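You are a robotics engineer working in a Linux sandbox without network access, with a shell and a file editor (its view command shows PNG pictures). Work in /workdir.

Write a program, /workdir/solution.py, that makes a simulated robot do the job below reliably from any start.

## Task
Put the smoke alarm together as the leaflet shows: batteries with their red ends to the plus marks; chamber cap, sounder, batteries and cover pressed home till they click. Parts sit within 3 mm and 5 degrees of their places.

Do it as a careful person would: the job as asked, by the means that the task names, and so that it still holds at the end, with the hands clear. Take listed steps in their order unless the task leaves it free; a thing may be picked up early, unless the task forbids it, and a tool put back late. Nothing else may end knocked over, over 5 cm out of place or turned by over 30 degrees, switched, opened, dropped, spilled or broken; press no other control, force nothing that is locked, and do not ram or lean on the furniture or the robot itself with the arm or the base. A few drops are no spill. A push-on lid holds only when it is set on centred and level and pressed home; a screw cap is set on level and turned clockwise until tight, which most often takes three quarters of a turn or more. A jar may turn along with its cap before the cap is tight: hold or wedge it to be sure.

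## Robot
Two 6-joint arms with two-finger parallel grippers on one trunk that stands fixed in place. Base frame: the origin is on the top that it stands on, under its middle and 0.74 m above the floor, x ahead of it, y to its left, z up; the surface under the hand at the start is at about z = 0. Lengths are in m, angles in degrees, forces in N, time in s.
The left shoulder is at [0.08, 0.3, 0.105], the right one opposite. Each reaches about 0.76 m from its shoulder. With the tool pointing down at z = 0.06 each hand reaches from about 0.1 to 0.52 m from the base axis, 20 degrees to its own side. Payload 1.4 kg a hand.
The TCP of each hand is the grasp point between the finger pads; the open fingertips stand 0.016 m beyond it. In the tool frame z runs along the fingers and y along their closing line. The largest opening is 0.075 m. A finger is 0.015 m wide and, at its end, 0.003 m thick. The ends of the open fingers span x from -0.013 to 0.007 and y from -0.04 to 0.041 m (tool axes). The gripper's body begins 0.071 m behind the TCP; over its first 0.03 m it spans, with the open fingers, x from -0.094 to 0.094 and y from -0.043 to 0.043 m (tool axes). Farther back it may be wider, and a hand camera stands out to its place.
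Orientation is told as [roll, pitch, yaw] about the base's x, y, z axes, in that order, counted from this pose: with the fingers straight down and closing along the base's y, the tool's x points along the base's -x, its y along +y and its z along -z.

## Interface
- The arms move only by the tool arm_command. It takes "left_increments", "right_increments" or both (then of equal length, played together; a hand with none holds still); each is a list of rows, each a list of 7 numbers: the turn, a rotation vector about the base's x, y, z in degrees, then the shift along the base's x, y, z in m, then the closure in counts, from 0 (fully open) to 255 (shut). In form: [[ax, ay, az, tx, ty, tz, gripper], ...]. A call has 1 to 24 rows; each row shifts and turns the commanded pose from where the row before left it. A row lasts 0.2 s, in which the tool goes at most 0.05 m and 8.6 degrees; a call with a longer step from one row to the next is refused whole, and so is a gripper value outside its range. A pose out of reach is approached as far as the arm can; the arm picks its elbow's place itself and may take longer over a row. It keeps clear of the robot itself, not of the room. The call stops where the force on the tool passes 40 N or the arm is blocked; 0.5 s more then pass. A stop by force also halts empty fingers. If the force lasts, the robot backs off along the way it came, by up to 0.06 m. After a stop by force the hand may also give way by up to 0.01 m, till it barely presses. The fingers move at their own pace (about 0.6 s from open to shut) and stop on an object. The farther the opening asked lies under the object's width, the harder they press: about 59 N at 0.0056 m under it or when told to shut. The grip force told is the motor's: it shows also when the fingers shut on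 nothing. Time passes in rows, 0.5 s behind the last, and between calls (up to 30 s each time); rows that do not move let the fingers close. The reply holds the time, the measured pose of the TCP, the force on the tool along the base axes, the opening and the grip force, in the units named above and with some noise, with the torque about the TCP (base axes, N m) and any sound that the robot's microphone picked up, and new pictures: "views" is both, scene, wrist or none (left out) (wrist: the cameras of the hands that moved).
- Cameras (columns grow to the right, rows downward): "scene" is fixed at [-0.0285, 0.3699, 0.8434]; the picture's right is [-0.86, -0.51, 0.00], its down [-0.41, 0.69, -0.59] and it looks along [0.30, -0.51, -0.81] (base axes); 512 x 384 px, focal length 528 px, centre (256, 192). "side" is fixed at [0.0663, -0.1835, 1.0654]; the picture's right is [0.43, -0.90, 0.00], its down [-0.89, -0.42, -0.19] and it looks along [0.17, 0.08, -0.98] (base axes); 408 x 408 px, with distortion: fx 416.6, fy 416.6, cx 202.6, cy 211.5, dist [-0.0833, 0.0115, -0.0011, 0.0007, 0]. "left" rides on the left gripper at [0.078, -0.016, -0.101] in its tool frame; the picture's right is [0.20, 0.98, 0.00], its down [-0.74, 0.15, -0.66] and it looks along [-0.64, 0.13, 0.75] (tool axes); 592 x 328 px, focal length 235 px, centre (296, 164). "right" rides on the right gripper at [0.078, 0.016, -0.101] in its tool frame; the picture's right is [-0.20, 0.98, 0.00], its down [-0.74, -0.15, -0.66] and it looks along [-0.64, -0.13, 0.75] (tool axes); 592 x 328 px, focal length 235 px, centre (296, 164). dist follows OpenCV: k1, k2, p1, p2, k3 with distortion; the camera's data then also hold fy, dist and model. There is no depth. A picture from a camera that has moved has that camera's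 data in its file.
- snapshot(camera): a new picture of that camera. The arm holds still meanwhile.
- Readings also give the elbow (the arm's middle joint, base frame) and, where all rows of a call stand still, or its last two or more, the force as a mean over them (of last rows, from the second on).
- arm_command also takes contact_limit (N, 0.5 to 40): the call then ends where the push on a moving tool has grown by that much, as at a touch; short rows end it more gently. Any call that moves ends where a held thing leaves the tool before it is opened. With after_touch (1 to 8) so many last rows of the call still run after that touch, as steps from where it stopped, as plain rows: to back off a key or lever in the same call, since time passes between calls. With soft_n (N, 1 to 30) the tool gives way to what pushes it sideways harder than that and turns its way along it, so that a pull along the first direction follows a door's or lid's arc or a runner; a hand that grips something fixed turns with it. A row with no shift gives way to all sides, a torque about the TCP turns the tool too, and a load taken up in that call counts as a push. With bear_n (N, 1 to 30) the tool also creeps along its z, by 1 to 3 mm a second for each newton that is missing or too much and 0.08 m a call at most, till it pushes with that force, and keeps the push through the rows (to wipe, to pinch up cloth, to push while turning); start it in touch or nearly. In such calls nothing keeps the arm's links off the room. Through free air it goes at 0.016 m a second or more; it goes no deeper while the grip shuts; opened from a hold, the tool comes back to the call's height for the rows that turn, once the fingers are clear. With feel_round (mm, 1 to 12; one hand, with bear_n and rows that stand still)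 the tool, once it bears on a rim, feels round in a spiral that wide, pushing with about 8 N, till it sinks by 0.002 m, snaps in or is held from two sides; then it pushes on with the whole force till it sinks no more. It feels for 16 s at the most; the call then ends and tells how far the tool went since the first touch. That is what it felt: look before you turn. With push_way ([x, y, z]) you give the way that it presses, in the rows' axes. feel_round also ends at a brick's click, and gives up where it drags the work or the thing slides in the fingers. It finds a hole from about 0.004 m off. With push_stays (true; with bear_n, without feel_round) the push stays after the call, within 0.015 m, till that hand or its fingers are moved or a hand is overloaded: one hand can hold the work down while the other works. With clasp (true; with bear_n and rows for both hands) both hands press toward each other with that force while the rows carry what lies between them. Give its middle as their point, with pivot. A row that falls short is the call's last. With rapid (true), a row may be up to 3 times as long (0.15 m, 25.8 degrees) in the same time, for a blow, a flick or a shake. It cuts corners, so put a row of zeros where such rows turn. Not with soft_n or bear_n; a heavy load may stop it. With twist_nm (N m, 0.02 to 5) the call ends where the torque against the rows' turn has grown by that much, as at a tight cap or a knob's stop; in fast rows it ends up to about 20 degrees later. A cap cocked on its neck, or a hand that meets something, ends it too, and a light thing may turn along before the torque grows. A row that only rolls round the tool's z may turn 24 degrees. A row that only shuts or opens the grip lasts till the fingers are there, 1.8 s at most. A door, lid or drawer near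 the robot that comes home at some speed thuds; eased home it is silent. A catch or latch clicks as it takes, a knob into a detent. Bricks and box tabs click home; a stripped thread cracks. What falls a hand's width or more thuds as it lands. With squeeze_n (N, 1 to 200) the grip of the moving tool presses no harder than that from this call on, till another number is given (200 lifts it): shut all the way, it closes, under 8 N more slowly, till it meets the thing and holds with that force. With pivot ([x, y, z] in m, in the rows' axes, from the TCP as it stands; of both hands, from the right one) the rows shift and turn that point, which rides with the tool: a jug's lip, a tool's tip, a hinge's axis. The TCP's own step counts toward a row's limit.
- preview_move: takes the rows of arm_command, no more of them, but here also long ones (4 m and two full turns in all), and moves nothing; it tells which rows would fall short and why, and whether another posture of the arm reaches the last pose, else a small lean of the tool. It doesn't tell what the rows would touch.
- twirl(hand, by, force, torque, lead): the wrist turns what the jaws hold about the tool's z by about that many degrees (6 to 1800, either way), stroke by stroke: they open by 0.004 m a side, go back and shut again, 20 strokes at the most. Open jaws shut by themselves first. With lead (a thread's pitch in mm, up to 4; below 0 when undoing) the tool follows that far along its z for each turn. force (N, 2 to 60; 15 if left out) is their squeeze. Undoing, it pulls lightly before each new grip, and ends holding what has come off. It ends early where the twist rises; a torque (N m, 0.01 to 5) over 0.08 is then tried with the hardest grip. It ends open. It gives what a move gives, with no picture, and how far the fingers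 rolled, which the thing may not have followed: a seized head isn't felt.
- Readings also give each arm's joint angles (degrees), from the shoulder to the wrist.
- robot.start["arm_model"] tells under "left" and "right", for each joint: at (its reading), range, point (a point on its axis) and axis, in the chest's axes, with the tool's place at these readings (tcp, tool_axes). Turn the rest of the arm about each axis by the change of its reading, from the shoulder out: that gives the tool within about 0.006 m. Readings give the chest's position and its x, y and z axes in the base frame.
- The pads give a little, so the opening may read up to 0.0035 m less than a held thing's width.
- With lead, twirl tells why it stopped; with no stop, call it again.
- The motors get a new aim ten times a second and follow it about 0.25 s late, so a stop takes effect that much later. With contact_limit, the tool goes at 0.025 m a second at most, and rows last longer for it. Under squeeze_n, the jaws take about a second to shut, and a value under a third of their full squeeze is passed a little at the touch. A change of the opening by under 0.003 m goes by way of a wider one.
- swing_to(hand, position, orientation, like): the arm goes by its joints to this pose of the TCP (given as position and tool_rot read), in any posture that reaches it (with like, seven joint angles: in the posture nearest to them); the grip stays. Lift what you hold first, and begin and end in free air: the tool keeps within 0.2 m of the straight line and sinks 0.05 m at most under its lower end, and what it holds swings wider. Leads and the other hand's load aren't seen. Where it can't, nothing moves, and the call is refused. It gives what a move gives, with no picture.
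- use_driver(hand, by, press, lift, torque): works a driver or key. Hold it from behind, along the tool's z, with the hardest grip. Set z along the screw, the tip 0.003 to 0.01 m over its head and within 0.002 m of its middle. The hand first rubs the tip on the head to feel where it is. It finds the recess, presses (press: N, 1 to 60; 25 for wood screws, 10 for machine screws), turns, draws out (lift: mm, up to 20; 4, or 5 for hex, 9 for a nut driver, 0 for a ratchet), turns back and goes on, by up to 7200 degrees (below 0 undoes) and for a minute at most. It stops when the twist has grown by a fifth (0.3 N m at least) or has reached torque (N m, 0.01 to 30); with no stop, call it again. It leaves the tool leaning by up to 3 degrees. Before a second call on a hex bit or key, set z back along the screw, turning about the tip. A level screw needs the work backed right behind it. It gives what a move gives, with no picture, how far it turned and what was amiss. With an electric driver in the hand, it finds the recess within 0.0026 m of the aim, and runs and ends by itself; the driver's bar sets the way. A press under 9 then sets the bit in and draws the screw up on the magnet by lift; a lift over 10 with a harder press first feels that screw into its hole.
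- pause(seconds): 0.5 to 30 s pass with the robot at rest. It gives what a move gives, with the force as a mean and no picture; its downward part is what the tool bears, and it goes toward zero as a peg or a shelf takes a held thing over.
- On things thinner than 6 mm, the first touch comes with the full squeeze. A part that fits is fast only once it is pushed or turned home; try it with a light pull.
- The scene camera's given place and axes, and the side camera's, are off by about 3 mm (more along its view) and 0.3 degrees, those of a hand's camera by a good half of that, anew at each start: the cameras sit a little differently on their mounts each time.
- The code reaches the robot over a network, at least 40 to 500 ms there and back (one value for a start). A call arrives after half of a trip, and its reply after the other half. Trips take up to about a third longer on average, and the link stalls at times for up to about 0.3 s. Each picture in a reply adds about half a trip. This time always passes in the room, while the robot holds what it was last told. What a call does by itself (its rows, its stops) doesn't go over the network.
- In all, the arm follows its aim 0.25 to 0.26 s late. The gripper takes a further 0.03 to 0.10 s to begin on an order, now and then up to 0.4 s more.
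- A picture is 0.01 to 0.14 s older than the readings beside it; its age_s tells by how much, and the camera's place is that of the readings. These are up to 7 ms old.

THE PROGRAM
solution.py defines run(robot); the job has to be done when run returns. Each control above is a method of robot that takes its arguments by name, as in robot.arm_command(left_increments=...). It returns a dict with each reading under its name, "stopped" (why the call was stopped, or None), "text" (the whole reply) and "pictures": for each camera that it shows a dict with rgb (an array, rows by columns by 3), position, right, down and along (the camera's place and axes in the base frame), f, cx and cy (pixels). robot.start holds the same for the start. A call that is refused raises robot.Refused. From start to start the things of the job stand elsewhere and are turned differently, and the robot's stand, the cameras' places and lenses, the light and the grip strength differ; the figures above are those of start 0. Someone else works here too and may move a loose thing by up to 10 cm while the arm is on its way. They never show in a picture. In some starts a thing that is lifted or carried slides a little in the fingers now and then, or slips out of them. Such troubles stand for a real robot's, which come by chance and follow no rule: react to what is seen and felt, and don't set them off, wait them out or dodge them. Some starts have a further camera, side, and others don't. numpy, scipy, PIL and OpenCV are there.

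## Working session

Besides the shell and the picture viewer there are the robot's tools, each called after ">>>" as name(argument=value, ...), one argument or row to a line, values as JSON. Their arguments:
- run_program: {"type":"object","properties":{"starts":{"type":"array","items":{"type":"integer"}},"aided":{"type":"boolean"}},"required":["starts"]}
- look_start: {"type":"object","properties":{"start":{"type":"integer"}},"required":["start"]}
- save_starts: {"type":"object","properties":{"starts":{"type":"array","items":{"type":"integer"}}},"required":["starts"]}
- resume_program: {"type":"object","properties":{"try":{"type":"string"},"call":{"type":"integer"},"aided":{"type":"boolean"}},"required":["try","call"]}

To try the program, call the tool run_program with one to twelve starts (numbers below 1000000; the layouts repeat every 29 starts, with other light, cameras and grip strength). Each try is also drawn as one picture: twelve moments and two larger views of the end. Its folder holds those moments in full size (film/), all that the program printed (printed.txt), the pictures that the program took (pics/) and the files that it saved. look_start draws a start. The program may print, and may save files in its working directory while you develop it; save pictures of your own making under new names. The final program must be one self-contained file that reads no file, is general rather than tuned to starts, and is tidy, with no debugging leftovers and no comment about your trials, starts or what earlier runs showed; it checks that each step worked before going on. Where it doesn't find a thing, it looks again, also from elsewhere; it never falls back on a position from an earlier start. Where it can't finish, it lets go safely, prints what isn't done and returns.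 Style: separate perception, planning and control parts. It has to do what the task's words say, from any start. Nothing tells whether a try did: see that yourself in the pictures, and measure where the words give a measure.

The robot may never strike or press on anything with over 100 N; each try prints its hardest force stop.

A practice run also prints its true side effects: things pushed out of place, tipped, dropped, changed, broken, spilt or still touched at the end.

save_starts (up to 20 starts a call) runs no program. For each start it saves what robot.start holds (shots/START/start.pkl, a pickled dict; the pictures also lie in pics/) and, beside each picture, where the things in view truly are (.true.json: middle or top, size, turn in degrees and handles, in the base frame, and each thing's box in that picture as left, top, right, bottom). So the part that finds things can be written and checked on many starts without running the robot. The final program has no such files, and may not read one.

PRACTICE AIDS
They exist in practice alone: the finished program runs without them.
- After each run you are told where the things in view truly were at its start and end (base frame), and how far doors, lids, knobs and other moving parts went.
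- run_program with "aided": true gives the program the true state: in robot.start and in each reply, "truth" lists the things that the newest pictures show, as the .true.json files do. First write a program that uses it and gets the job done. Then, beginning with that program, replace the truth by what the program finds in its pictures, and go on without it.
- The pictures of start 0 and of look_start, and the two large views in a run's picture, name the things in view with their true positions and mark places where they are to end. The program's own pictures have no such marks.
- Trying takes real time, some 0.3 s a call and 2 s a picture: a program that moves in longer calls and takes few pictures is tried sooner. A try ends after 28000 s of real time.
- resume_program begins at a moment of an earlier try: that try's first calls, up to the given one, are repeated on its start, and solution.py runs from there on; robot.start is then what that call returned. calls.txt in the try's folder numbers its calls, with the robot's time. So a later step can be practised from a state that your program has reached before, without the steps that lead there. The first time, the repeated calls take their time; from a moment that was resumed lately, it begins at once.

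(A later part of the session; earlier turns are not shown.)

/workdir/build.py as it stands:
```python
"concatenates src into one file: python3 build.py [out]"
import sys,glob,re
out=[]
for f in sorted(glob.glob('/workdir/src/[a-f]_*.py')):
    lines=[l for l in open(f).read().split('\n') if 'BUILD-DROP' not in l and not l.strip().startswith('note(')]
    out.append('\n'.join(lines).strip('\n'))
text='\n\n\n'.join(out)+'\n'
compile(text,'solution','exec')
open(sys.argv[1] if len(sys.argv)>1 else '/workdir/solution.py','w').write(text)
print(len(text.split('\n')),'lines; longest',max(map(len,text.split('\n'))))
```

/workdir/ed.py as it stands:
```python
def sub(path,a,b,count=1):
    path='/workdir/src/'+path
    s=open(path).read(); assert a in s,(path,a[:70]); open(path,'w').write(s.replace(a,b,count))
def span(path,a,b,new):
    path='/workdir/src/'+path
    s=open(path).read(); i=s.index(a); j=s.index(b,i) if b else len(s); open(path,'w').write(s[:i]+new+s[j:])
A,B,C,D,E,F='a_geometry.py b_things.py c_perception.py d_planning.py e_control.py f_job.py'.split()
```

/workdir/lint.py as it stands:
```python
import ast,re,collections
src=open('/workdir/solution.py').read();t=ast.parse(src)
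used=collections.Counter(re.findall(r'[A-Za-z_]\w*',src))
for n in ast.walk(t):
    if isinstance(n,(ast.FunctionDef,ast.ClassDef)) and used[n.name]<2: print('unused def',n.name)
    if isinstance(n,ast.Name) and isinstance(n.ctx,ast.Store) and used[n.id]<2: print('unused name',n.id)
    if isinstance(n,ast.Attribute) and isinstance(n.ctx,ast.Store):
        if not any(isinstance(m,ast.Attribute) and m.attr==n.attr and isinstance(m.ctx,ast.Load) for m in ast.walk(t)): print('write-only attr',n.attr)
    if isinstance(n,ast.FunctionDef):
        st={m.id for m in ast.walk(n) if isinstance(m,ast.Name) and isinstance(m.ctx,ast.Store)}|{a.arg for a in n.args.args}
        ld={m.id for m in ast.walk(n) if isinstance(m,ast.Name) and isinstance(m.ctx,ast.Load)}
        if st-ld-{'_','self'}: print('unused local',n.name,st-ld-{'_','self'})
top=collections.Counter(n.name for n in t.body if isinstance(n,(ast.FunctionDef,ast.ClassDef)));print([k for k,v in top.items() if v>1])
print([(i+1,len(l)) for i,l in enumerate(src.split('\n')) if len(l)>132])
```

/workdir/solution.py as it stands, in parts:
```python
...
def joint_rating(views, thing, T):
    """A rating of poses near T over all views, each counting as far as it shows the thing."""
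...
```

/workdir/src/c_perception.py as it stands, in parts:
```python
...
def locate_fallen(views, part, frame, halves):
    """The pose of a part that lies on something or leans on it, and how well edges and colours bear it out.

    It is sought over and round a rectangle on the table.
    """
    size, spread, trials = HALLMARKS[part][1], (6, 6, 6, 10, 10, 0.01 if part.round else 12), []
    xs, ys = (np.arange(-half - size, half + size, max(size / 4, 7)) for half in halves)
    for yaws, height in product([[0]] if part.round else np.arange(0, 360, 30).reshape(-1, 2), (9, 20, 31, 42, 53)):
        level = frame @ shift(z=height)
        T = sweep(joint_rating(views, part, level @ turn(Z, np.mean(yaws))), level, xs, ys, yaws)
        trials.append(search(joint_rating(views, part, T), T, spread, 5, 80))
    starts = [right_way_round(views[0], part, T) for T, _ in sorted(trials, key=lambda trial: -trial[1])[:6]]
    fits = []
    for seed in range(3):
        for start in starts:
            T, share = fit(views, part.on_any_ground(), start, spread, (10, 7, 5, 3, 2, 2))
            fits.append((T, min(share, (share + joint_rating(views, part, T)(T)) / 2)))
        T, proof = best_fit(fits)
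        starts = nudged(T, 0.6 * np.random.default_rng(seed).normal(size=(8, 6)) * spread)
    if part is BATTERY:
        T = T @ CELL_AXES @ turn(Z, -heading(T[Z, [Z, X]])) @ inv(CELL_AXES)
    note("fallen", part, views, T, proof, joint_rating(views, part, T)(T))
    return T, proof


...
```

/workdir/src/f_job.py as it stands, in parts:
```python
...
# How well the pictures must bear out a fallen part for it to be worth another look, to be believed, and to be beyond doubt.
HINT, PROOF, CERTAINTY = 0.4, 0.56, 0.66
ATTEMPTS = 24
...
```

```bash
cd /workdir && cp tmp/built_v10.py solution.py; for d in runs/091_*; do echo $d; grep -E "fallen|Setback|GAVE|DONE|Error" $d/dev.txt | grep -v -E "on purpose|raise|^[a-z_]*\.Setback" | sed -E 's/ span .*//; s/ +/ /g; s/yaw [-0-9.]* //g; s/(\.[0-9]?)([] ])/\2/g' | cut -c1-120; done
```

```text
runs/091_start1
47 fallen circuit board [-103 134 13] tilt 1 share 0.77 rating 0.78 true [-102 134 13 ] tilt 0
407 fallen cover [ 86 -125 39] tilt 8 share 0.91 rating 0.92 true [ 86 -126 37 ] tilt 8
DONE
runs/091_start10
42 fallen circuit board [ 5 123 31 ] tilt 6 share 0.81 rating 0.80 true [ 5 124 30 ] tilt 6
362 fallen cover [-33 -49 60] tilt 11 share 0.58 rating 0.82 true [-37 -49 58 ] tilt 11
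370 fallen cover [-34 -52 61 ] tilt 10 share 0.54 rating 0.84 true [-37 -49 58 ] tilt 11
395 fallen cover [-28 -64 58 ] tilt 10 share 0.85 rating 0.78 true [-30 -58 58 ] tilt 12
395 Setback: the cover lies otherwise than thought 
DONE
runs/091_start15
90 fallen circuit board [-17 105 36] tilt 25 share 0.60 rating 0.68 true [-14 145 24 ] tilt 11
97 fallen circuit board [-11 146 24] tilt 11 share 0.81 rating 0.84 true [-14 145 24 ] tilt 11
415 Setback: the cover lies otherwise than thought 
442 fallen cover [ 62 -24 59] tilt 20 share 0.68 rating 0.89 true [ 57 -25 59 ] tilt 22
DONE
runs/091_start2
44 fallen circuit board [-5 43 47] tilt 10 share 0.83 rating 0.82 true [-3 43 47 ] tilt 10
391 fallen cover [ 30 -16 62] tilt 12 share 0.79 rating 0.74 true [ 31 -18 61 ] tilt 13
DONE
runs/091_start20
43 fallen circuit board [ 6 145 24] tilt 11 share 0.82 rating 0.84 true [ 6 146 24 ] tilt 12
80 Setback: the insect screen is not where it was 
376 fallen cover [-23 -76 56 ] tilt 13 share 0.65 rating 0.85 true [-27 -74 55 ] tilt 14
384 fallen cover [-22 -78 56] tilt 13 share 0.50 rating 0.81 true [-27 -74 55 ] tilt 14
401 Setback: the cover seems to be out of reach 
407 fallen cover [-23 -76 56] tilt 13 share 0.69 rating 0.85 true [-27 -74 55 ] tilt 14
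DONE
runs/091_start4
49 fallen circuit board [155 -3 39] tilt 17 share 0.42 rating 0.42 true [160 13 7 ] tilt 162
57 fallen circuit board [136 -0 44] tilt 36 share 0.31 rating 0.32 true [160 13 7 ] tilt 162
63 fallen circuit board [155 3 33] tilt 18 share 0.58 rating 0.75 true [160 13 7 ] tilt 162
63 Setback: the circuit board lies otherwise than thought 
68 fallen circuit board [181 28 21] tilt 35 share 0.40 rating 0.37 true [160 13 7 ] tilt 162
68 Setback: the circuit board is not where it was 
76 fallen circuit board [147 -4 25] tilt 20 share 0.47 rating 0.67 true [160 13 7 ] tilt 162
84 fallen circuit board [141 -2 48] tilt 42 share 0.32 rating 0.28 true [160 13 7 ] tilt 162
90 fallen circuit board [155 4 33] tilt 18 share 0.60 rating 0.77 true [160 13 7 ] tilt 162
90 Setback: the circuit board lies otherwise than thought 
95 fallen circuit board [187 52 27] tilt 25 share 0.44 rating 0.51 true [160 13 7 ] tilt 162
95 Setback: the circuit board is not where it was 
103 fallen circuit board [122 -48 28] tilt 50 share 0.65 rating 0.65 true [160 13 7 ] tilt 162
110 fallen circuit board [153 4 32] tilt 21 share 0.47 rating 0.83 true [160 13 7 ] tilt 162
117 fallen circuit board [155 5 32] tilt 18 share 0.61 rating 0.75 true [160 13 7 ] tilt 162
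117 Setback: the circuit board lies otherwise than thought 
GAVE UP the circuit board could not be fitted
runs/091_start6
44 fallen circuit board [ -4 140 26] tilt 12 share 0.85 rating 0.84 true [ -3 140 24 ] tilt 12
347 Setback: the cover slipped out of the fingers 
358 fallen cover [ 0 -0 12 ] tilt 2 share 0.47 rating 0.26 true [-133 -246 27 ] tilt 0
366 fallen cover [-121 -177 45] tilt 21 share 0.51 rating 0.26 true [-133 -246 27 ] tilt 0
400 fallen cover [-10 -31 62] tilt 14 share 0.60 rating 0.80 true [-11 -31 61 ] tilt 14
407 fallen cover [ -9 -32 62] tilt 14 share 0.60 rating 0.86 true [-11 -31 61 ] tilt 14
DONE
runs/091_start9
32 Setback: the circuit board slipped out of the fingers 
41 fallen circuit board [-129 163 18] tilt 19 share 0.54 rating 0.72 true [-125 175 13 ] tilt 0
48 fallen circuit board [-127 173 13] tilt 0 share 0.83 rating 0.82 true [-125 175 13 ] tilt 0
418 fallen cover [34 12 60] tilt 20 share 0.60 rating 0.57 true [26 3 62 ] tilt 15
425 fallen cover [25 6 64] tilt 14 share 0.66 rating 0.75 true [26 3 62 ] tilt 15
DONE
```

```bash
cd /workdir && python3 - <<'E'
from ed import *
sub(C,'''            fits.append((T, min(share, (share + joint_rating(views, part, T)(T)) / 2)))
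''','''            rating = joint_rating(views, part, T)(T)
            fits.append((T, min((2 * share + rating) / 3, (share + rating) / 2)))
''')
sub(F,"HINT, PROOF, CERTAINTY = 0.4, 0.56, 0.66","HINT, PROOF, CERTAINTY = 0.4, 0.57, 0.7")
E
python3 build.py && python3 lint.py; cp solution.py tmp/built_v11.py; rm -rf src_ctx15_v11; cp -r src src_ctx15_v11; grep -n -i -E "note\(|truth|open\(|pickle|BUILD" solution.py; head -30 solution.py
```

```text
2200 lines; longest 131
unused local fingers_outline {'eye'}
unused local leaflet_outline {'eye'}
unused def run
[]
[]
710:    def open(self):
"""Assembles the smoke alarm with two arms and their wrist cameras.

Lengths are in mm and angles in degrees. Poses are 4 x 4 matrices.
"""
import re
from contextlib import suppress
from copy import copy
from functools import cached_property
from itertools import islice, product

import cv2
import numpy as np
from scipy.optimize import least_squares
from scipy.spatial import ConvexHull
from scipy.spatial.transform import Rotation

inv = np.linalg.inv
norm = np.linalg.norm
X, Y, Z = 0, 1, 2


class Setback(Exception):
    """A step did not work out."""


class Surprise(Setback):
    """Things turned out to lie otherwise than a plan took them to."""


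class Blocked(Setback):
```

>>> run_program(
  starts=[556,557,558,559,560,561,562,563,564,565,566,567],
)

```text
start 556: the program ran to its end; ended at 681 s after 387 calls; force stops 0; side effects: none; picture: runs/092_start556/film.png
truly, at the start (base frame, m): circuit board middle [0.247, 0.485, 0.013], turned -113.0 degrees; insect screen middle [0.407, 0.461, 0.005], turned 108.0 degrees; red test plunger middle [0.222, 0.394, 0.022], turned 165.0 degrees; chamber cap middle [0.174, 0.601, 0.006], turned 155.0 degrees; sounder middle [0.34, 0.431, 0.008], turned 67.0 degrees; blue battery middle [0.447, 0.04, 0.007], turned 33.0 degrees; blue battery middle [0.144, 0.204, 0.007], turned 95.0 degrees; alarm cover middle [0.277, -0.177, 0.027], turned -153.0 degrees; battery rest middle [0.265, 0.025, 0.006], turned -90.0 degrees
truly, at the end (base frame, m): circuit board middle [0.319, 0.209, 0.043], turned -90.0 degrees; insect screen middle [0.32, 0.177, 0.042], turned 31.0 degrees; red test plunger middle [0.319, 0.209, 0.058], turned 44.0 degrees; chamber cap middle [0.319, 0.177, 0.053], turned 49.0 degrees; sounder middle [0.319, 0.241, 0.04], turned 67.0 degrees; blue battery middle [0.364, 0.21, 0.037], turned -89.0 degrees; blue battery middle [0.276, 0.21, 0.037], turned -90.0 degrees; alarm cover middle [0.32, 0.21, 0.049], turned -153.0 degrees; battery rest middle [0.265, 0.025, 0.006], turned -90.0 degrees; white pizza box lid flap middle [0.21, -0.682, 0.002], turned to 0.0 degrees (shut 90.0, open 0.0); leaflet middle [0.592, 0.326, 0.133], turned -96.0 degrees
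truly, parts that move: white pizza box lid flap turns from 90 (shut) to 0 (open) degrees: 0 at the start, 0 to 0 on the way, 0 at the end
Setback: the sounder is not where it was.
Setback: the sounder is not where it was.
The smoke alarm is assembled.

start 557: the program ran to its end; ended at 579 s after 387 calls; force stops 0; side effects: none; picture: runs/092_start557/film.png
truly, at the start (base frame, m): circuit board middle [0.27, 0.459, 0.013], turned -135.0 degrees; insect screen middle [0.428, 0.546, 0.005], turned -104.0 degrees; chamber cap middle [0.159, 0.258, 0.006], turned -84.0 degrees; sounder middle [0.161, 0.13, 0.008], turned -7.0 degrees; blue battery middle [0.364, 0.013, 0.013], turned -179.0 degrees; blue battery middle [0.146, -0.088, 0.007], turned -91.0 degrees; alarm cover middle [0.401, -0.19, 0.027], turned -18.0 degrees; leaflet middle [0.587, 0.28, 0.133], turned -78.0 degrees; battery rest middle [0.332, 0.04, 0.006], turned -84.0 degrees
truly, at the end (base frame, m): circuit board middle [0.319, 0.21, 0.043], turned -90.0 degrees; insect screen middle [0.318, 0.178, 0.042], turned 60.0 degrees; red test plunger middle [0.319, 0.21, 0.058], turned -44.0 degrees; chamber cap middle [0.319, 0.178, 0.053], turned -130.0 degrees; sounder middle [0.319, 0.242, 0.04], turned 83.0 degrees; blue battery middle [0.364, 0.21, 0.037], turned -89.0 degrees; blue battery middle [0.276, 0.21, 0.037], turned -89.0 degrees; alarm cover middle [0.32, 0.21, 0.049], turned 42.0 degrees; battery rest middle [0.332, 0.04, 0.006], turned -84.0 degrees; white pizza box lid flap middle [0.21, -0.682, 0.002], turned to 0.0 degrees (shut 90.0, open 0.0); leaflet middle [0.587, 0.28, 0.133], turned -78.0 degrees
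truly, parts that move: white pizza box lid flap turns from 90 (shut) to 0 (open) degrees: 0 at the start, 0 to 0 on the way, 0 at the end
Setback: the insect screen lies otherwise than thought.
The smoke alarm is assembled.

start 558: the program ran to its end; ended at 602 s after 384 calls; force stops 0; side effects: none; picture: runs/092_start558/film.png
truly, at the start (base frame, m): circuit board middle [0.379, 0.615, 0.013], turned -34.0 degrees; insect screen middle [0.345, 0.469, 0.005], turned 16.0 degrees; red test plunger middle [0.208, 0.338, 0.022], turned 128.0 degrees; chamber cap middle [0.57, 0.414, 0.006], turned -90.0 degrees; sounder middle [0.313, 0.402, 0.008], turned -141.0 degrees; blue battery middle [0.098, -0.005, 0.007], turned -140.0 degrees; blue battery middle [0.135, 0.174, 0.007], turned 112.0 degrees; alarm cover middle [0.438, -0.205, 0.027], turned 128.0 degrees; battery rest middle [0.265, 0.025, 0.006], turned -90.0 degrees
truly, at the end (base frame, m): circuit board middle [0.319, 0.209, 0.043], turned -90.0 degrees; insect screen middle [0.32, 0.176, 0.042], turned -60.0 degrees; red test plunger middle [0.319, 0.209, 0.058], turned 7.0 degrees; chamber cap middle [0.319, 0.177, 0.053], turned 58.0 degrees; sounder middle [0.319, 0.241, 0.04], turned -128.0 degrees; alarm cover middle [0.32, 0.21, 0.049], turned 67.0 degrees; battery rest middle [0.265, 0.025, 0.006], turned -90.0 degrees; white pizza box lid flap middle [0.21, -0.682, 0.002], turned to 0.0 degrees (shut 90.0, open 0.0)
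truly, parts that move: white pizza box lid flap turns from 90 (shut) to 0 (open) degrees: 0 at the start, 0 to 0 on the way, 0 at the end
Setback: the sounder is not where it was.
The smoke alarm is assembled.

start 559: the program ran to its end; ended at 588 s after 377 calls; force stops 0; side effects: none; picture: runs/092_start559/film.png
truly, at the start (base frame, m): circuit board middle [0.391, 0.221, 0.013], turned -151.0 degrees; insect screen middle [0.433, 0.075, 0.005], turned 120.0 degrees; red test plunger middle [0.22, 0.217, 0.022], turned -91.0 degrees; chamber cap middle [0.326, 0.11, 0.006], turned -139.0 degrees; sounder middle [0.113, -0.036, 0.008], turned 3.0 degrees; blue battery middle [0.444, -0.308, 0.007], turned -124.0 degrees; blue battery middle [0.108, -0.128, 0.007], turned 154.0 degrees; alarm cover middle [0.313, -0.44, 0.027], turned -23.0 degrees; battery rest middle [0.265, -0.275, 0.006], turned -90.0 degrees; leaflet middle [0.6, -0.031, 0.133], turned -95.0 degrees
truly, at the end (base frame, m): circuit board middle [0.32, -0.091, 0.043], turned -90.0 degrees; insect screen middle [0.32, -0.123, 0.042], turned 135.0 degrees; red test plunger middle [0.32, -0.091, 0.058], turned -136.0 degrees; chamber cap middle [0.32, -0.123, 0.053], turned -64.0 degrees; sounder middle [0.32, -0.059, 0.04], turned -27.0 degrees; blue battery middle [0.364, -0.09, 0.037], turned -90.0 degrees; blue battery middle [0.276, -0.09, 0.037], turned -90.0 degrees; alarm cover middle [0.32, -0.09, 0.049], turned 68.0 degrees; battery rest middle [0.265, -0.275, 0.006], turned -90.0 degrees
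The smoke alarm is assembled.

start 560: the program ran to its end; ended at 685 s after 433 calls; force stops 0; side effects: none; picture: runs/092_start560/film.png
truly, at the start (base frame, m): circuit board middle [0.161, 0.153, 0.013], turned -129.0 degrees; insect screen middle [0.295, 0.195, 0.005], turned 163.0 degrees; red test plunger middle [0.249, 0.293, 0.022], turned -24.0 degrees; chamber cap middle [0.397, 0.113, 0.006], turned 151.0 degrees; sounder middle [0.392, -0.249, 0.008], turned 65.0 degrees; blue battery middle [0.442, -0.24, 0.007], turned -104.0 degrees; blue battery middle [0.154, -0.021, 0.007], turned 61.0 degrees; alarm cover middle [0.432, -0.52, 0.027], turned 161.0 degrees; battery rest middle [0.265, -0.275, 0.006], turned -90.0 degrees; leaflet middle [0.591, -0.14, 0.133], turned -89.0 degrees
truly, at the end (base frame, m): circuit board middle [0.32, -0.091, 0.043], turned -90.0 degrees; insect screen middle [0.32, -0.123, 0.042], turned 87.0 degrees; red test plunger middle [0.32, -0.091, 0.058], turned -116.0 degrees; chamber cap middle [0.32, -0.123, 0.053], turned 135.0 degrees; sounder middle [0.32, -0.059, 0.04], turned 93.0 degrees; blue battery middle [0.364, -0.09, 0.037], turned -90.0 degrees; blue battery middle [0.276, -0.09, 0.037], turned -91.0 degrees; alarm cover middle [0.32, -0.09, 0.049], turned 147.0 degrees; battery rest middle [0.265, -0.275, 0.006], turned -90.0 degrees; leaflet middle [0.591, -0.14, 0.133], turned -89.0 degrees
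Setback: the battery is not where it was.
The smoke alarm is assembled.

start 561: the program ran to its end; ended at 489 s after 339 calls; force stops 0; side effects: none; picture: runs/092_start561/film.png
truly, at the start (base frame, m): circuit board middle [0.218, 0.448, 0.013], turned 26.0 degrees; insect screen middle [0.279, 0.357, 0.005], turned 91.0 degrees; red test plunger middle [0.44, 0.423, 0.022], turned 62.0 degrees; chamber cap middle [0.416, 0.351, 0.006], turned -22.0 degrees; sounder middle [0.435, 0.262, 0.008], turned 80.0 degrees; blue battery middle [0.176, 0.334, 0.007], turned 135.0 degrees; blue battery middle [0.136, 0.03, 0.007], turned -4.0 degrees; alarm cover middle [0.318, -0.146, 0.027], turned 178.0 degrees; leaflet middle [0.577, 0.119, 0.133], turned -93.0 degrees; battery rest middle [0.265, 0.025, 0.006], turned -90.0 degrees; white pizza box lid flap middle [0.21, -0.682, 0.002], turned to 0.0 degrees (shut 90.0, open 0.0)
truly, at the end (base frame, m): circuit board middle [0.319, 0.209, 0.043], turned -90.0 degrees; red test plunger middle [0.319, 0.209, 0.058], turned -44.0 degrees; chamber cap middle [0.319, 0.177, 0.053], turned -67.0 degrees; sounder middle [0.319, 0.241, 0.04], turned 64.0 degrees; blue battery middle [0.364, 0.21, 0.037], turned -90.0 degrees; blue battery middle [0.276, 0.21, 0.037], turned -90.0 degrees; alarm cover middle [0.32, 0.21, 0.049], turned 161.0 degrees; battery rest middle [0.265, 0.025, 0.006], turned -90.0 degrees; white pizza box lid flap middle [0.21, -0.682, 0.002], turned to 0.0 degrees (shut 90.0, open 0.0); leaflet middle [0.577, 0.119, 0.133], turned -93.0 degrees
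truly, parts that move: white pizza box lid flap turns from 90 (shut) to 0 (open) degrees: 0 at the start, 0 to 0 on the way, 0 at the end
Setback: the cover slipped out of the fingers.
The smoke alarm is assembled.

start 562: the program ran to its end; ended at 575 s after 366 calls; force stops 0; side effects: none; picture: runs/092_start562/film.png
truly, at the start (base frame, m): circuit board middle [0.135, 0.179, 0.013], turned -10.0 degrees; insect screen middle [0.187, -0.104, 0.005], turned -2.0 degrees; red test plunger middle [0.451, -0.224, 0.022], turned 34.0 degrees; chamber cap middle [0.353, 0.011, 0.006], turned -23.0 degrees; sounder middle [0.366, 0.179, 0.008], turned 72.0 degrees; blue battery middle [0.192, -0.173, 0.007], turned 91.0 degrees; blue battery middle [0.355, -0.452, 0.007], turned -104.0 degrees; alarm cover middle [0.392, -0.624, 0.027], turned 14.0 degrees; battery rest middle [0.265, -0.425, 0.006], turned -90.0 degrees; leaflet middle [0.608, -0.164, 0.133], turned -86.0 degrees
truly, at the end (base frame, m): circuit board middle [0.319, -0.241, 0.043], turned -90.0 degrees; red test plunger middle [0.319, -0.241, 0.058], turned 64.0 degrees; chamber cap middle [0.319, -0.273, 0.053], turned -8.0 degrees; sounder middle [0.319, -0.209, 0.04], turned 11.0 degrees; blue battery middle [0.364, -0.24, 0.037], turned -90.0 degrees; blue battery middle [0.276, -0.24, 0.037], turned -90.0 degrees; alarm cover middle [0.32, -0.24, 0.049], turned -121.0 degrees; battery rest middle [0.265, -0.425, 0.006], turned -90.0 degrees
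The smoke alarm is assembled.

start 563: the program ran to its end; ended at 540 s after 317 calls; force stops 0; side effects: none; picture: runs/092_start563/film.png
truly, at the start (base frame, m): circuit board middle [0.189, 0.034, 0.013], turned -156.0 degrees; insect screen middle [0.046, -0.175, 0.005], turned -90.0 degrees; red test plunger middle [0.101, -0.063, 0.022], turned 109.0 degrees; chamber cap middle [0.329, 0.036, 0.006], turned -162.0 degrees; sounder middle [0.082, 0.09, 0.008], turned 163.0 degrees; blue battery middle [0.242, -0.445, 0.007], turned 151.0 degrees; blue battery middle [0.304, -0.337, 0.007], turned -52.0 degrees; alarm cover middle [0.296, -0.591, 0.027], turned 160.0 degrees; leaflet middle [0.519, -0.107, 0.133], turned -88.0 degrees; battery rest middle [0.165, -0.375, 0.006], turned -90.0 degrees
truly, at the end (base frame, m): circuit board middle [0.219, -0.191, 0.043], turned -90.0 degrees; insect screen middle [0.219, -0.223, 0.042], turned -105.0 degrees; red test plunger middle [0.219, -0.191, 0.058], turned 109.0 degrees; sounder middle [0.219, -0.159, 0.04], turned 43.0 degrees; blue battery middle [0.176, -0.19, 0.037], turned -91.0 degrees; blue battery middle [0.264, -0.19, 0.037], turned -90.0 degrees; alarm cover middle [0.22, -0.19, 0.049], turned -94.0 degrees; battery rest middle [0.165, -0.375, 0.006], turned -90.0 degrees; leaflet middle [0.519, -0.107, 0.133], turned -88.0 degrees
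Setback: the circuit board lies otherwise than thought.
The smoke alarm is assembled.

start 564: the program ran to its end; ended at 652 s after 375 calls; force stops 0; side effects: none; picture: runs/092_start564/film.png
truly, at the start (base frame, m): circuit board middle [0.229, 0.128, 0.013], turned 81.0 degrees; insect screen middle [0.411, -0.258, 0.005], turned 33.0 degrees; red test plunger middle [0.166, 0.007, 0.022], turned 20.0 degrees; chamber cap middle [0.185, 0.286, 0.006], turned 107.0 degrees; sounder middle [0.306, 0.047, 0.008], turned 103.0 degrees; blue battery middle [0.293, -0.387, 0.007], turned -78.0 degrees; blue battery middle [0.076, -0.126, 0.007], turned 3.0 degrees; alarm cover middle [0.122, -0.503, 0.027], turned 50.0 degrees; battery rest middle [0.215, -0.325, 0.006], turned -90.0 degrees; leaflet middle [0.562, -0.055, 0.133], turned -89.0 degrees
truly, at the end (base frame, m): circuit board middle [0.27, -0.141, 0.043], turned -90.0 degrees; insect screen middle [0.27, -0.172, 0.042], turned -27.0 degrees; red test plunger middle [0.27, -0.141, 0.058], turned 20.0 degrees; chamber cap middle [0.27, -0.173, 0.053], turned -43.0 degrees; sounder middle [0.27, -0.109, 0.04], turned 176.0 degrees; blue battery middle [0.226, -0.14, 0.037], turned -91.0 degrees; blue battery middle [0.314, -0.14, 0.037], turned -90.0 degrees; alarm cover middle [0.27, -0.14, 0.049], turned -174.0 degrees; battery rest middle [0.215, -0.325, 0.006], turned -90.0 degrees
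Setback: the sounder lies otherwise than thought.
The smoke alarm is assembled.

start 565: the program ran to its end; ended at 546 s after 325 calls; force stops 0; side effects: none; picture: runs/092_start565/film.png
truly, at the start (base frame, m): circuit board middle [0.298, -0.008, 0.013], turned -21.0 degrees; insect screen middle [0.125, -0.17, 0.005], turned 54.0 degrees; red test plunger middle [0.184, 0.115, 0.022], turned -47.0 degrees; chamber cap middle [0.408, -0.063, 0.006], turned -72.0 degrees; sounder middle [0.307, -0.084, 0.008], turned -126.0 degrees; blue battery middle [0.144, -0.269, 0.007], turned -21.0 degrees; blue battery middle [0.452, -0.335, 0.007], turned -131.0 degrees; alarm cover middle [0.414, -0.497, 0.027], turned -86.0 degrees; battery rest middle [0.265, -0.425, 0.006], turned -90.0 degrees; leaflet middle [0.622, -0.217, 0.133], turned -93.0 degrees
truly, at the end (base frame, m): circuit board middle [0.319, -0.241, 0.043], turned -90.0 degrees; red test plunger middle [0.319, -0.241, 0.058], turned 60.0 degrees; chamber cap middle [0.319, -0.273, 0.053], turned -88.0 degrees; sounder middle [0.319, -0.209, 0.04], turned -140.0 degrees; blue battery middle [0.276, -0.24, 0.037], turned -90.0 degrees; blue battery middle [0.364, -0.24, 0.037], turned -91.0 degrees; alarm cover middle [0.32, -0.24, 0.049], turned 4.0 degrees; battery rest middle [0.265, -0.425, 0.006], turned -90.0 degrees
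The smoke alarm is assembled.

start 566: the program ran to its end; ended at 680 s after 391 calls; force stops 0; side effects: none; picture: runs/092_start566/film.png
truly, at the start (base frame, m): circuit board middle [0.365, 0.168, 0.013], turned 13.0 degrees; insect screen middle [0.186, -0.04, 0.005], turned 63.0 degrees; red test plunger middle [0.161, 0.198, 0.022], turned -174.0 degrees; chamber cap middle [0.173, 0.025, 0.006], turned 165.0 degrees; sounder middle [0.438, 0.264, 0.008], turned 59.0 degrees; blue battery middle [0.127, -0.108, 0.007], turned 122.0 degrees; blue battery middle [0.36, -0.296, 0.007], turned 170.0 degrees; alarm cover middle [0.392, -0.472, 0.027], turned 28.0 degrees; battery rest middle [0.265, -0.275, 0.006], turned -90.0 degrees; leaflet middle [0.591, -0.068, 0.133], turned -95.0 degrees
truly, at the end (base frame, m): circuit board middle [0.32, -0.091, 0.043], turned -90.0 degrees; insect screen middle [0.319, -0.123, 0.042], turned 75.0 degrees; red test plunger middle [0.32, -0.091, 0.058], turned 124.0 degrees; chamber cap middle [0.32, -0.123, 0.053], turned 118.0 degrees; sounder middle [0.32, -0.059, 0.04], turned -46.0 degrees; blue battery middle [0.276, -0.09, 0.037], turned -91.0 degrees; blue battery middle [0.364, -0.09, 0.037], turned -90.0 degrees; alarm cover middle [0.32, -0.09, 0.049], turned 117.0 degrees; battery rest middle [0.265, -0.275, 0.006], turned -90.0 degrees
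Setback: the circuit board is not where it was.
Setback: there is no room for the hand at the plunger.
The smoke alarm is assembled.

start 567: the program ran to its end; ended at 599 s after 390 calls; force stops 0; side effects: none; picture: runs/092_start567/film.png
truly, at the start (base frame, m): circuit board middle [0.568, 0.076, 0.013], turned 92.0 degrees; insect screen middle [0.18, -0.169, 0.005], turned -58.0 degrees; red test plunger middle [0.264, -0.044, 0.022], turned 19.0 degrees; chamber cap middle [0.333, 0.042, 0.006], turned 63.0 degrees; sounder middle [0.338, 0.185, 0.008], turned -124.0 degrees; blue battery middle [0.193, -0.328, 0.007], turned 91.0 degrees; blue battery middle [0.391, -0.441, 0.007], turned -73.0 degrees; alarm cover middle [0.348, -0.592, 0.027], turned -20.0 degrees; leaflet middle [0.579, -0.287, 0.133], turned -87.0 degrees; battery rest middle [0.265, -0.375, 0.006], turned -90.0 degrees
truly, at the end (base frame, m): circuit board middle [0.321, -0.191, 0.043], turned -90.0 degrees; insect screen middle [0.321, -0.222, 0.042], turned -45.0 degrees; red test plunger middle [0.321, -0.191, 0.058], turned 49.0 degrees; chamber cap middle [0.321, -0.223, 0.053], turned 31.0 degrees; sounder middle [0.321, -0.159, 0.04], turned 151.0 degrees; blue battery middle [0.364, -0.19, 0.037], turned -90.0 degrees; blue battery middle [0.276, -0.19, 0.037], turned -90.0 degrees; alarm cover middle [0.32, -0.19, 0.049], turned 85.0 degrees; battery rest middle [0.265, -0.375, 0.006], turned -90.0 degrees; leaflet middle [0.579, -0.287, 0.133], turned -87.0 degrees
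Setback: the sounder lies otherwise than thought.
The smoke alarm is assembled.
```

```bash
cd /workdir; for d in runs/092_*; do echo "$d: $(tr '\n' ' ' < $d/printed.txt)"; done; cat inner.py blend.py
```

```text
runs/092_start556: Setback: the sounder is not where it was. Setback: the sounder is not where it was. The smoke alarm is assembled. 
runs/092_start557: Setback: the insect screen lies otherwise than thought. The smoke alarm is assembled. 
runs/092_start558: Setback: the sounder is not where it was. The smoke alarm is assembled. 
runs/092_start559: The smoke alarm is assembled. 
runs/092_start560: Setback: the battery is not where it was. The smoke alarm is assembled. 
runs/092_start561: Setback: the cover slipped out of the fingers. The smoke alarm is assembled. 
runs/092_start562: The smoke alarm is assembled. 
runs/092_start563: Setback: the circuit board lies otherwise than thought. The smoke alarm is assembled. 
runs/092_start564: Setback: the sounder lies otherwise than thought. The smoke alarm is assembled. 
runs/092_start565: The smoke alarm is assembled. 
runs/092_start566: Setback: the circuit board is not where it was. Setback: there is no room for the hand at the plunger. The smoke alarm is assembled. 
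runs/092_start567: Setback: the sounder lies otherwise than thought. The smoke alarm is assembled. 
"last close view of the open alarm in each try of a run -> tmp/b.png"
import glob,json,sys,numpy as np
from PIL import Image,ImageDraw
ims=[]
for d in sorted(glob.glob(f'/workdir/runs/{sys.argv[1]}_start*')):
    F=sorted((f for f in glob.glob(d+'/pics/*.png') if f.endswith(('left.png','right.png'))),key=lambda f:int(f.split('/')[-1].split('_')[0]))
    best=None
    for f in F[::-1]:
        a=np.array(Image.open(f).convert('RGB')).astype(int)[40:300,150:450]
        blue=((a[...,2]>a[...,0]+35)&(a[...,2]>a[...,1]+15)).sum()
        if blue>1200: best=f;break
    im=Image.open(best).convert('RGB').crop((96,0,496,328));ImageDraw.Draw(im).text((3,3),d[-3:]+' '+best.split('/')[-1],fill=(255,255,0));ims.append(np.array(im))
while len(ims)%4: ims.append(0*ims[0])
Image.fromarray(np.vstack([np.hstack(ims[k:k+4]) for k in range(0,len(ims),4)])).save('/workdir/tmp/b.png')
"blend.py run start...: first frame in red, last in cyan"
import glob,sys,numpy as np
from PIL import Image,ImageDraw
ims=[]
for a in sys.argv[1:]:
    F=sorted(glob.glob(f'/workdir/runs/*_start{a}/film/*'));F=[f for f in F if f.rsplit('/',2)[0]==F[-1].rsplit('/',2)[0]]
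    p,q=(np.array(Image.open(f).convert('L')) for f in (F[0],F[-1]))
    im=Image.fromarray(np.dstack([p,q,q])[:,53:587]).resize((400,300));ImageDraw.Draw(im).text((3,3),a,fill=(255,255,0));ims.append(np.array(im))
while len(ims)%4: ims.append(0*ims[0])
Image.fromarray(np.vstack([np.hstack(ims[k:k+4]) for k in range(0,len(ims),4)])).save('/workdir/tmp/a.png')
```

```bash
cd /workdir && python3 inner.py 092 && python3 blend.py $(seq 556 567)
```

```text
(no output)
```

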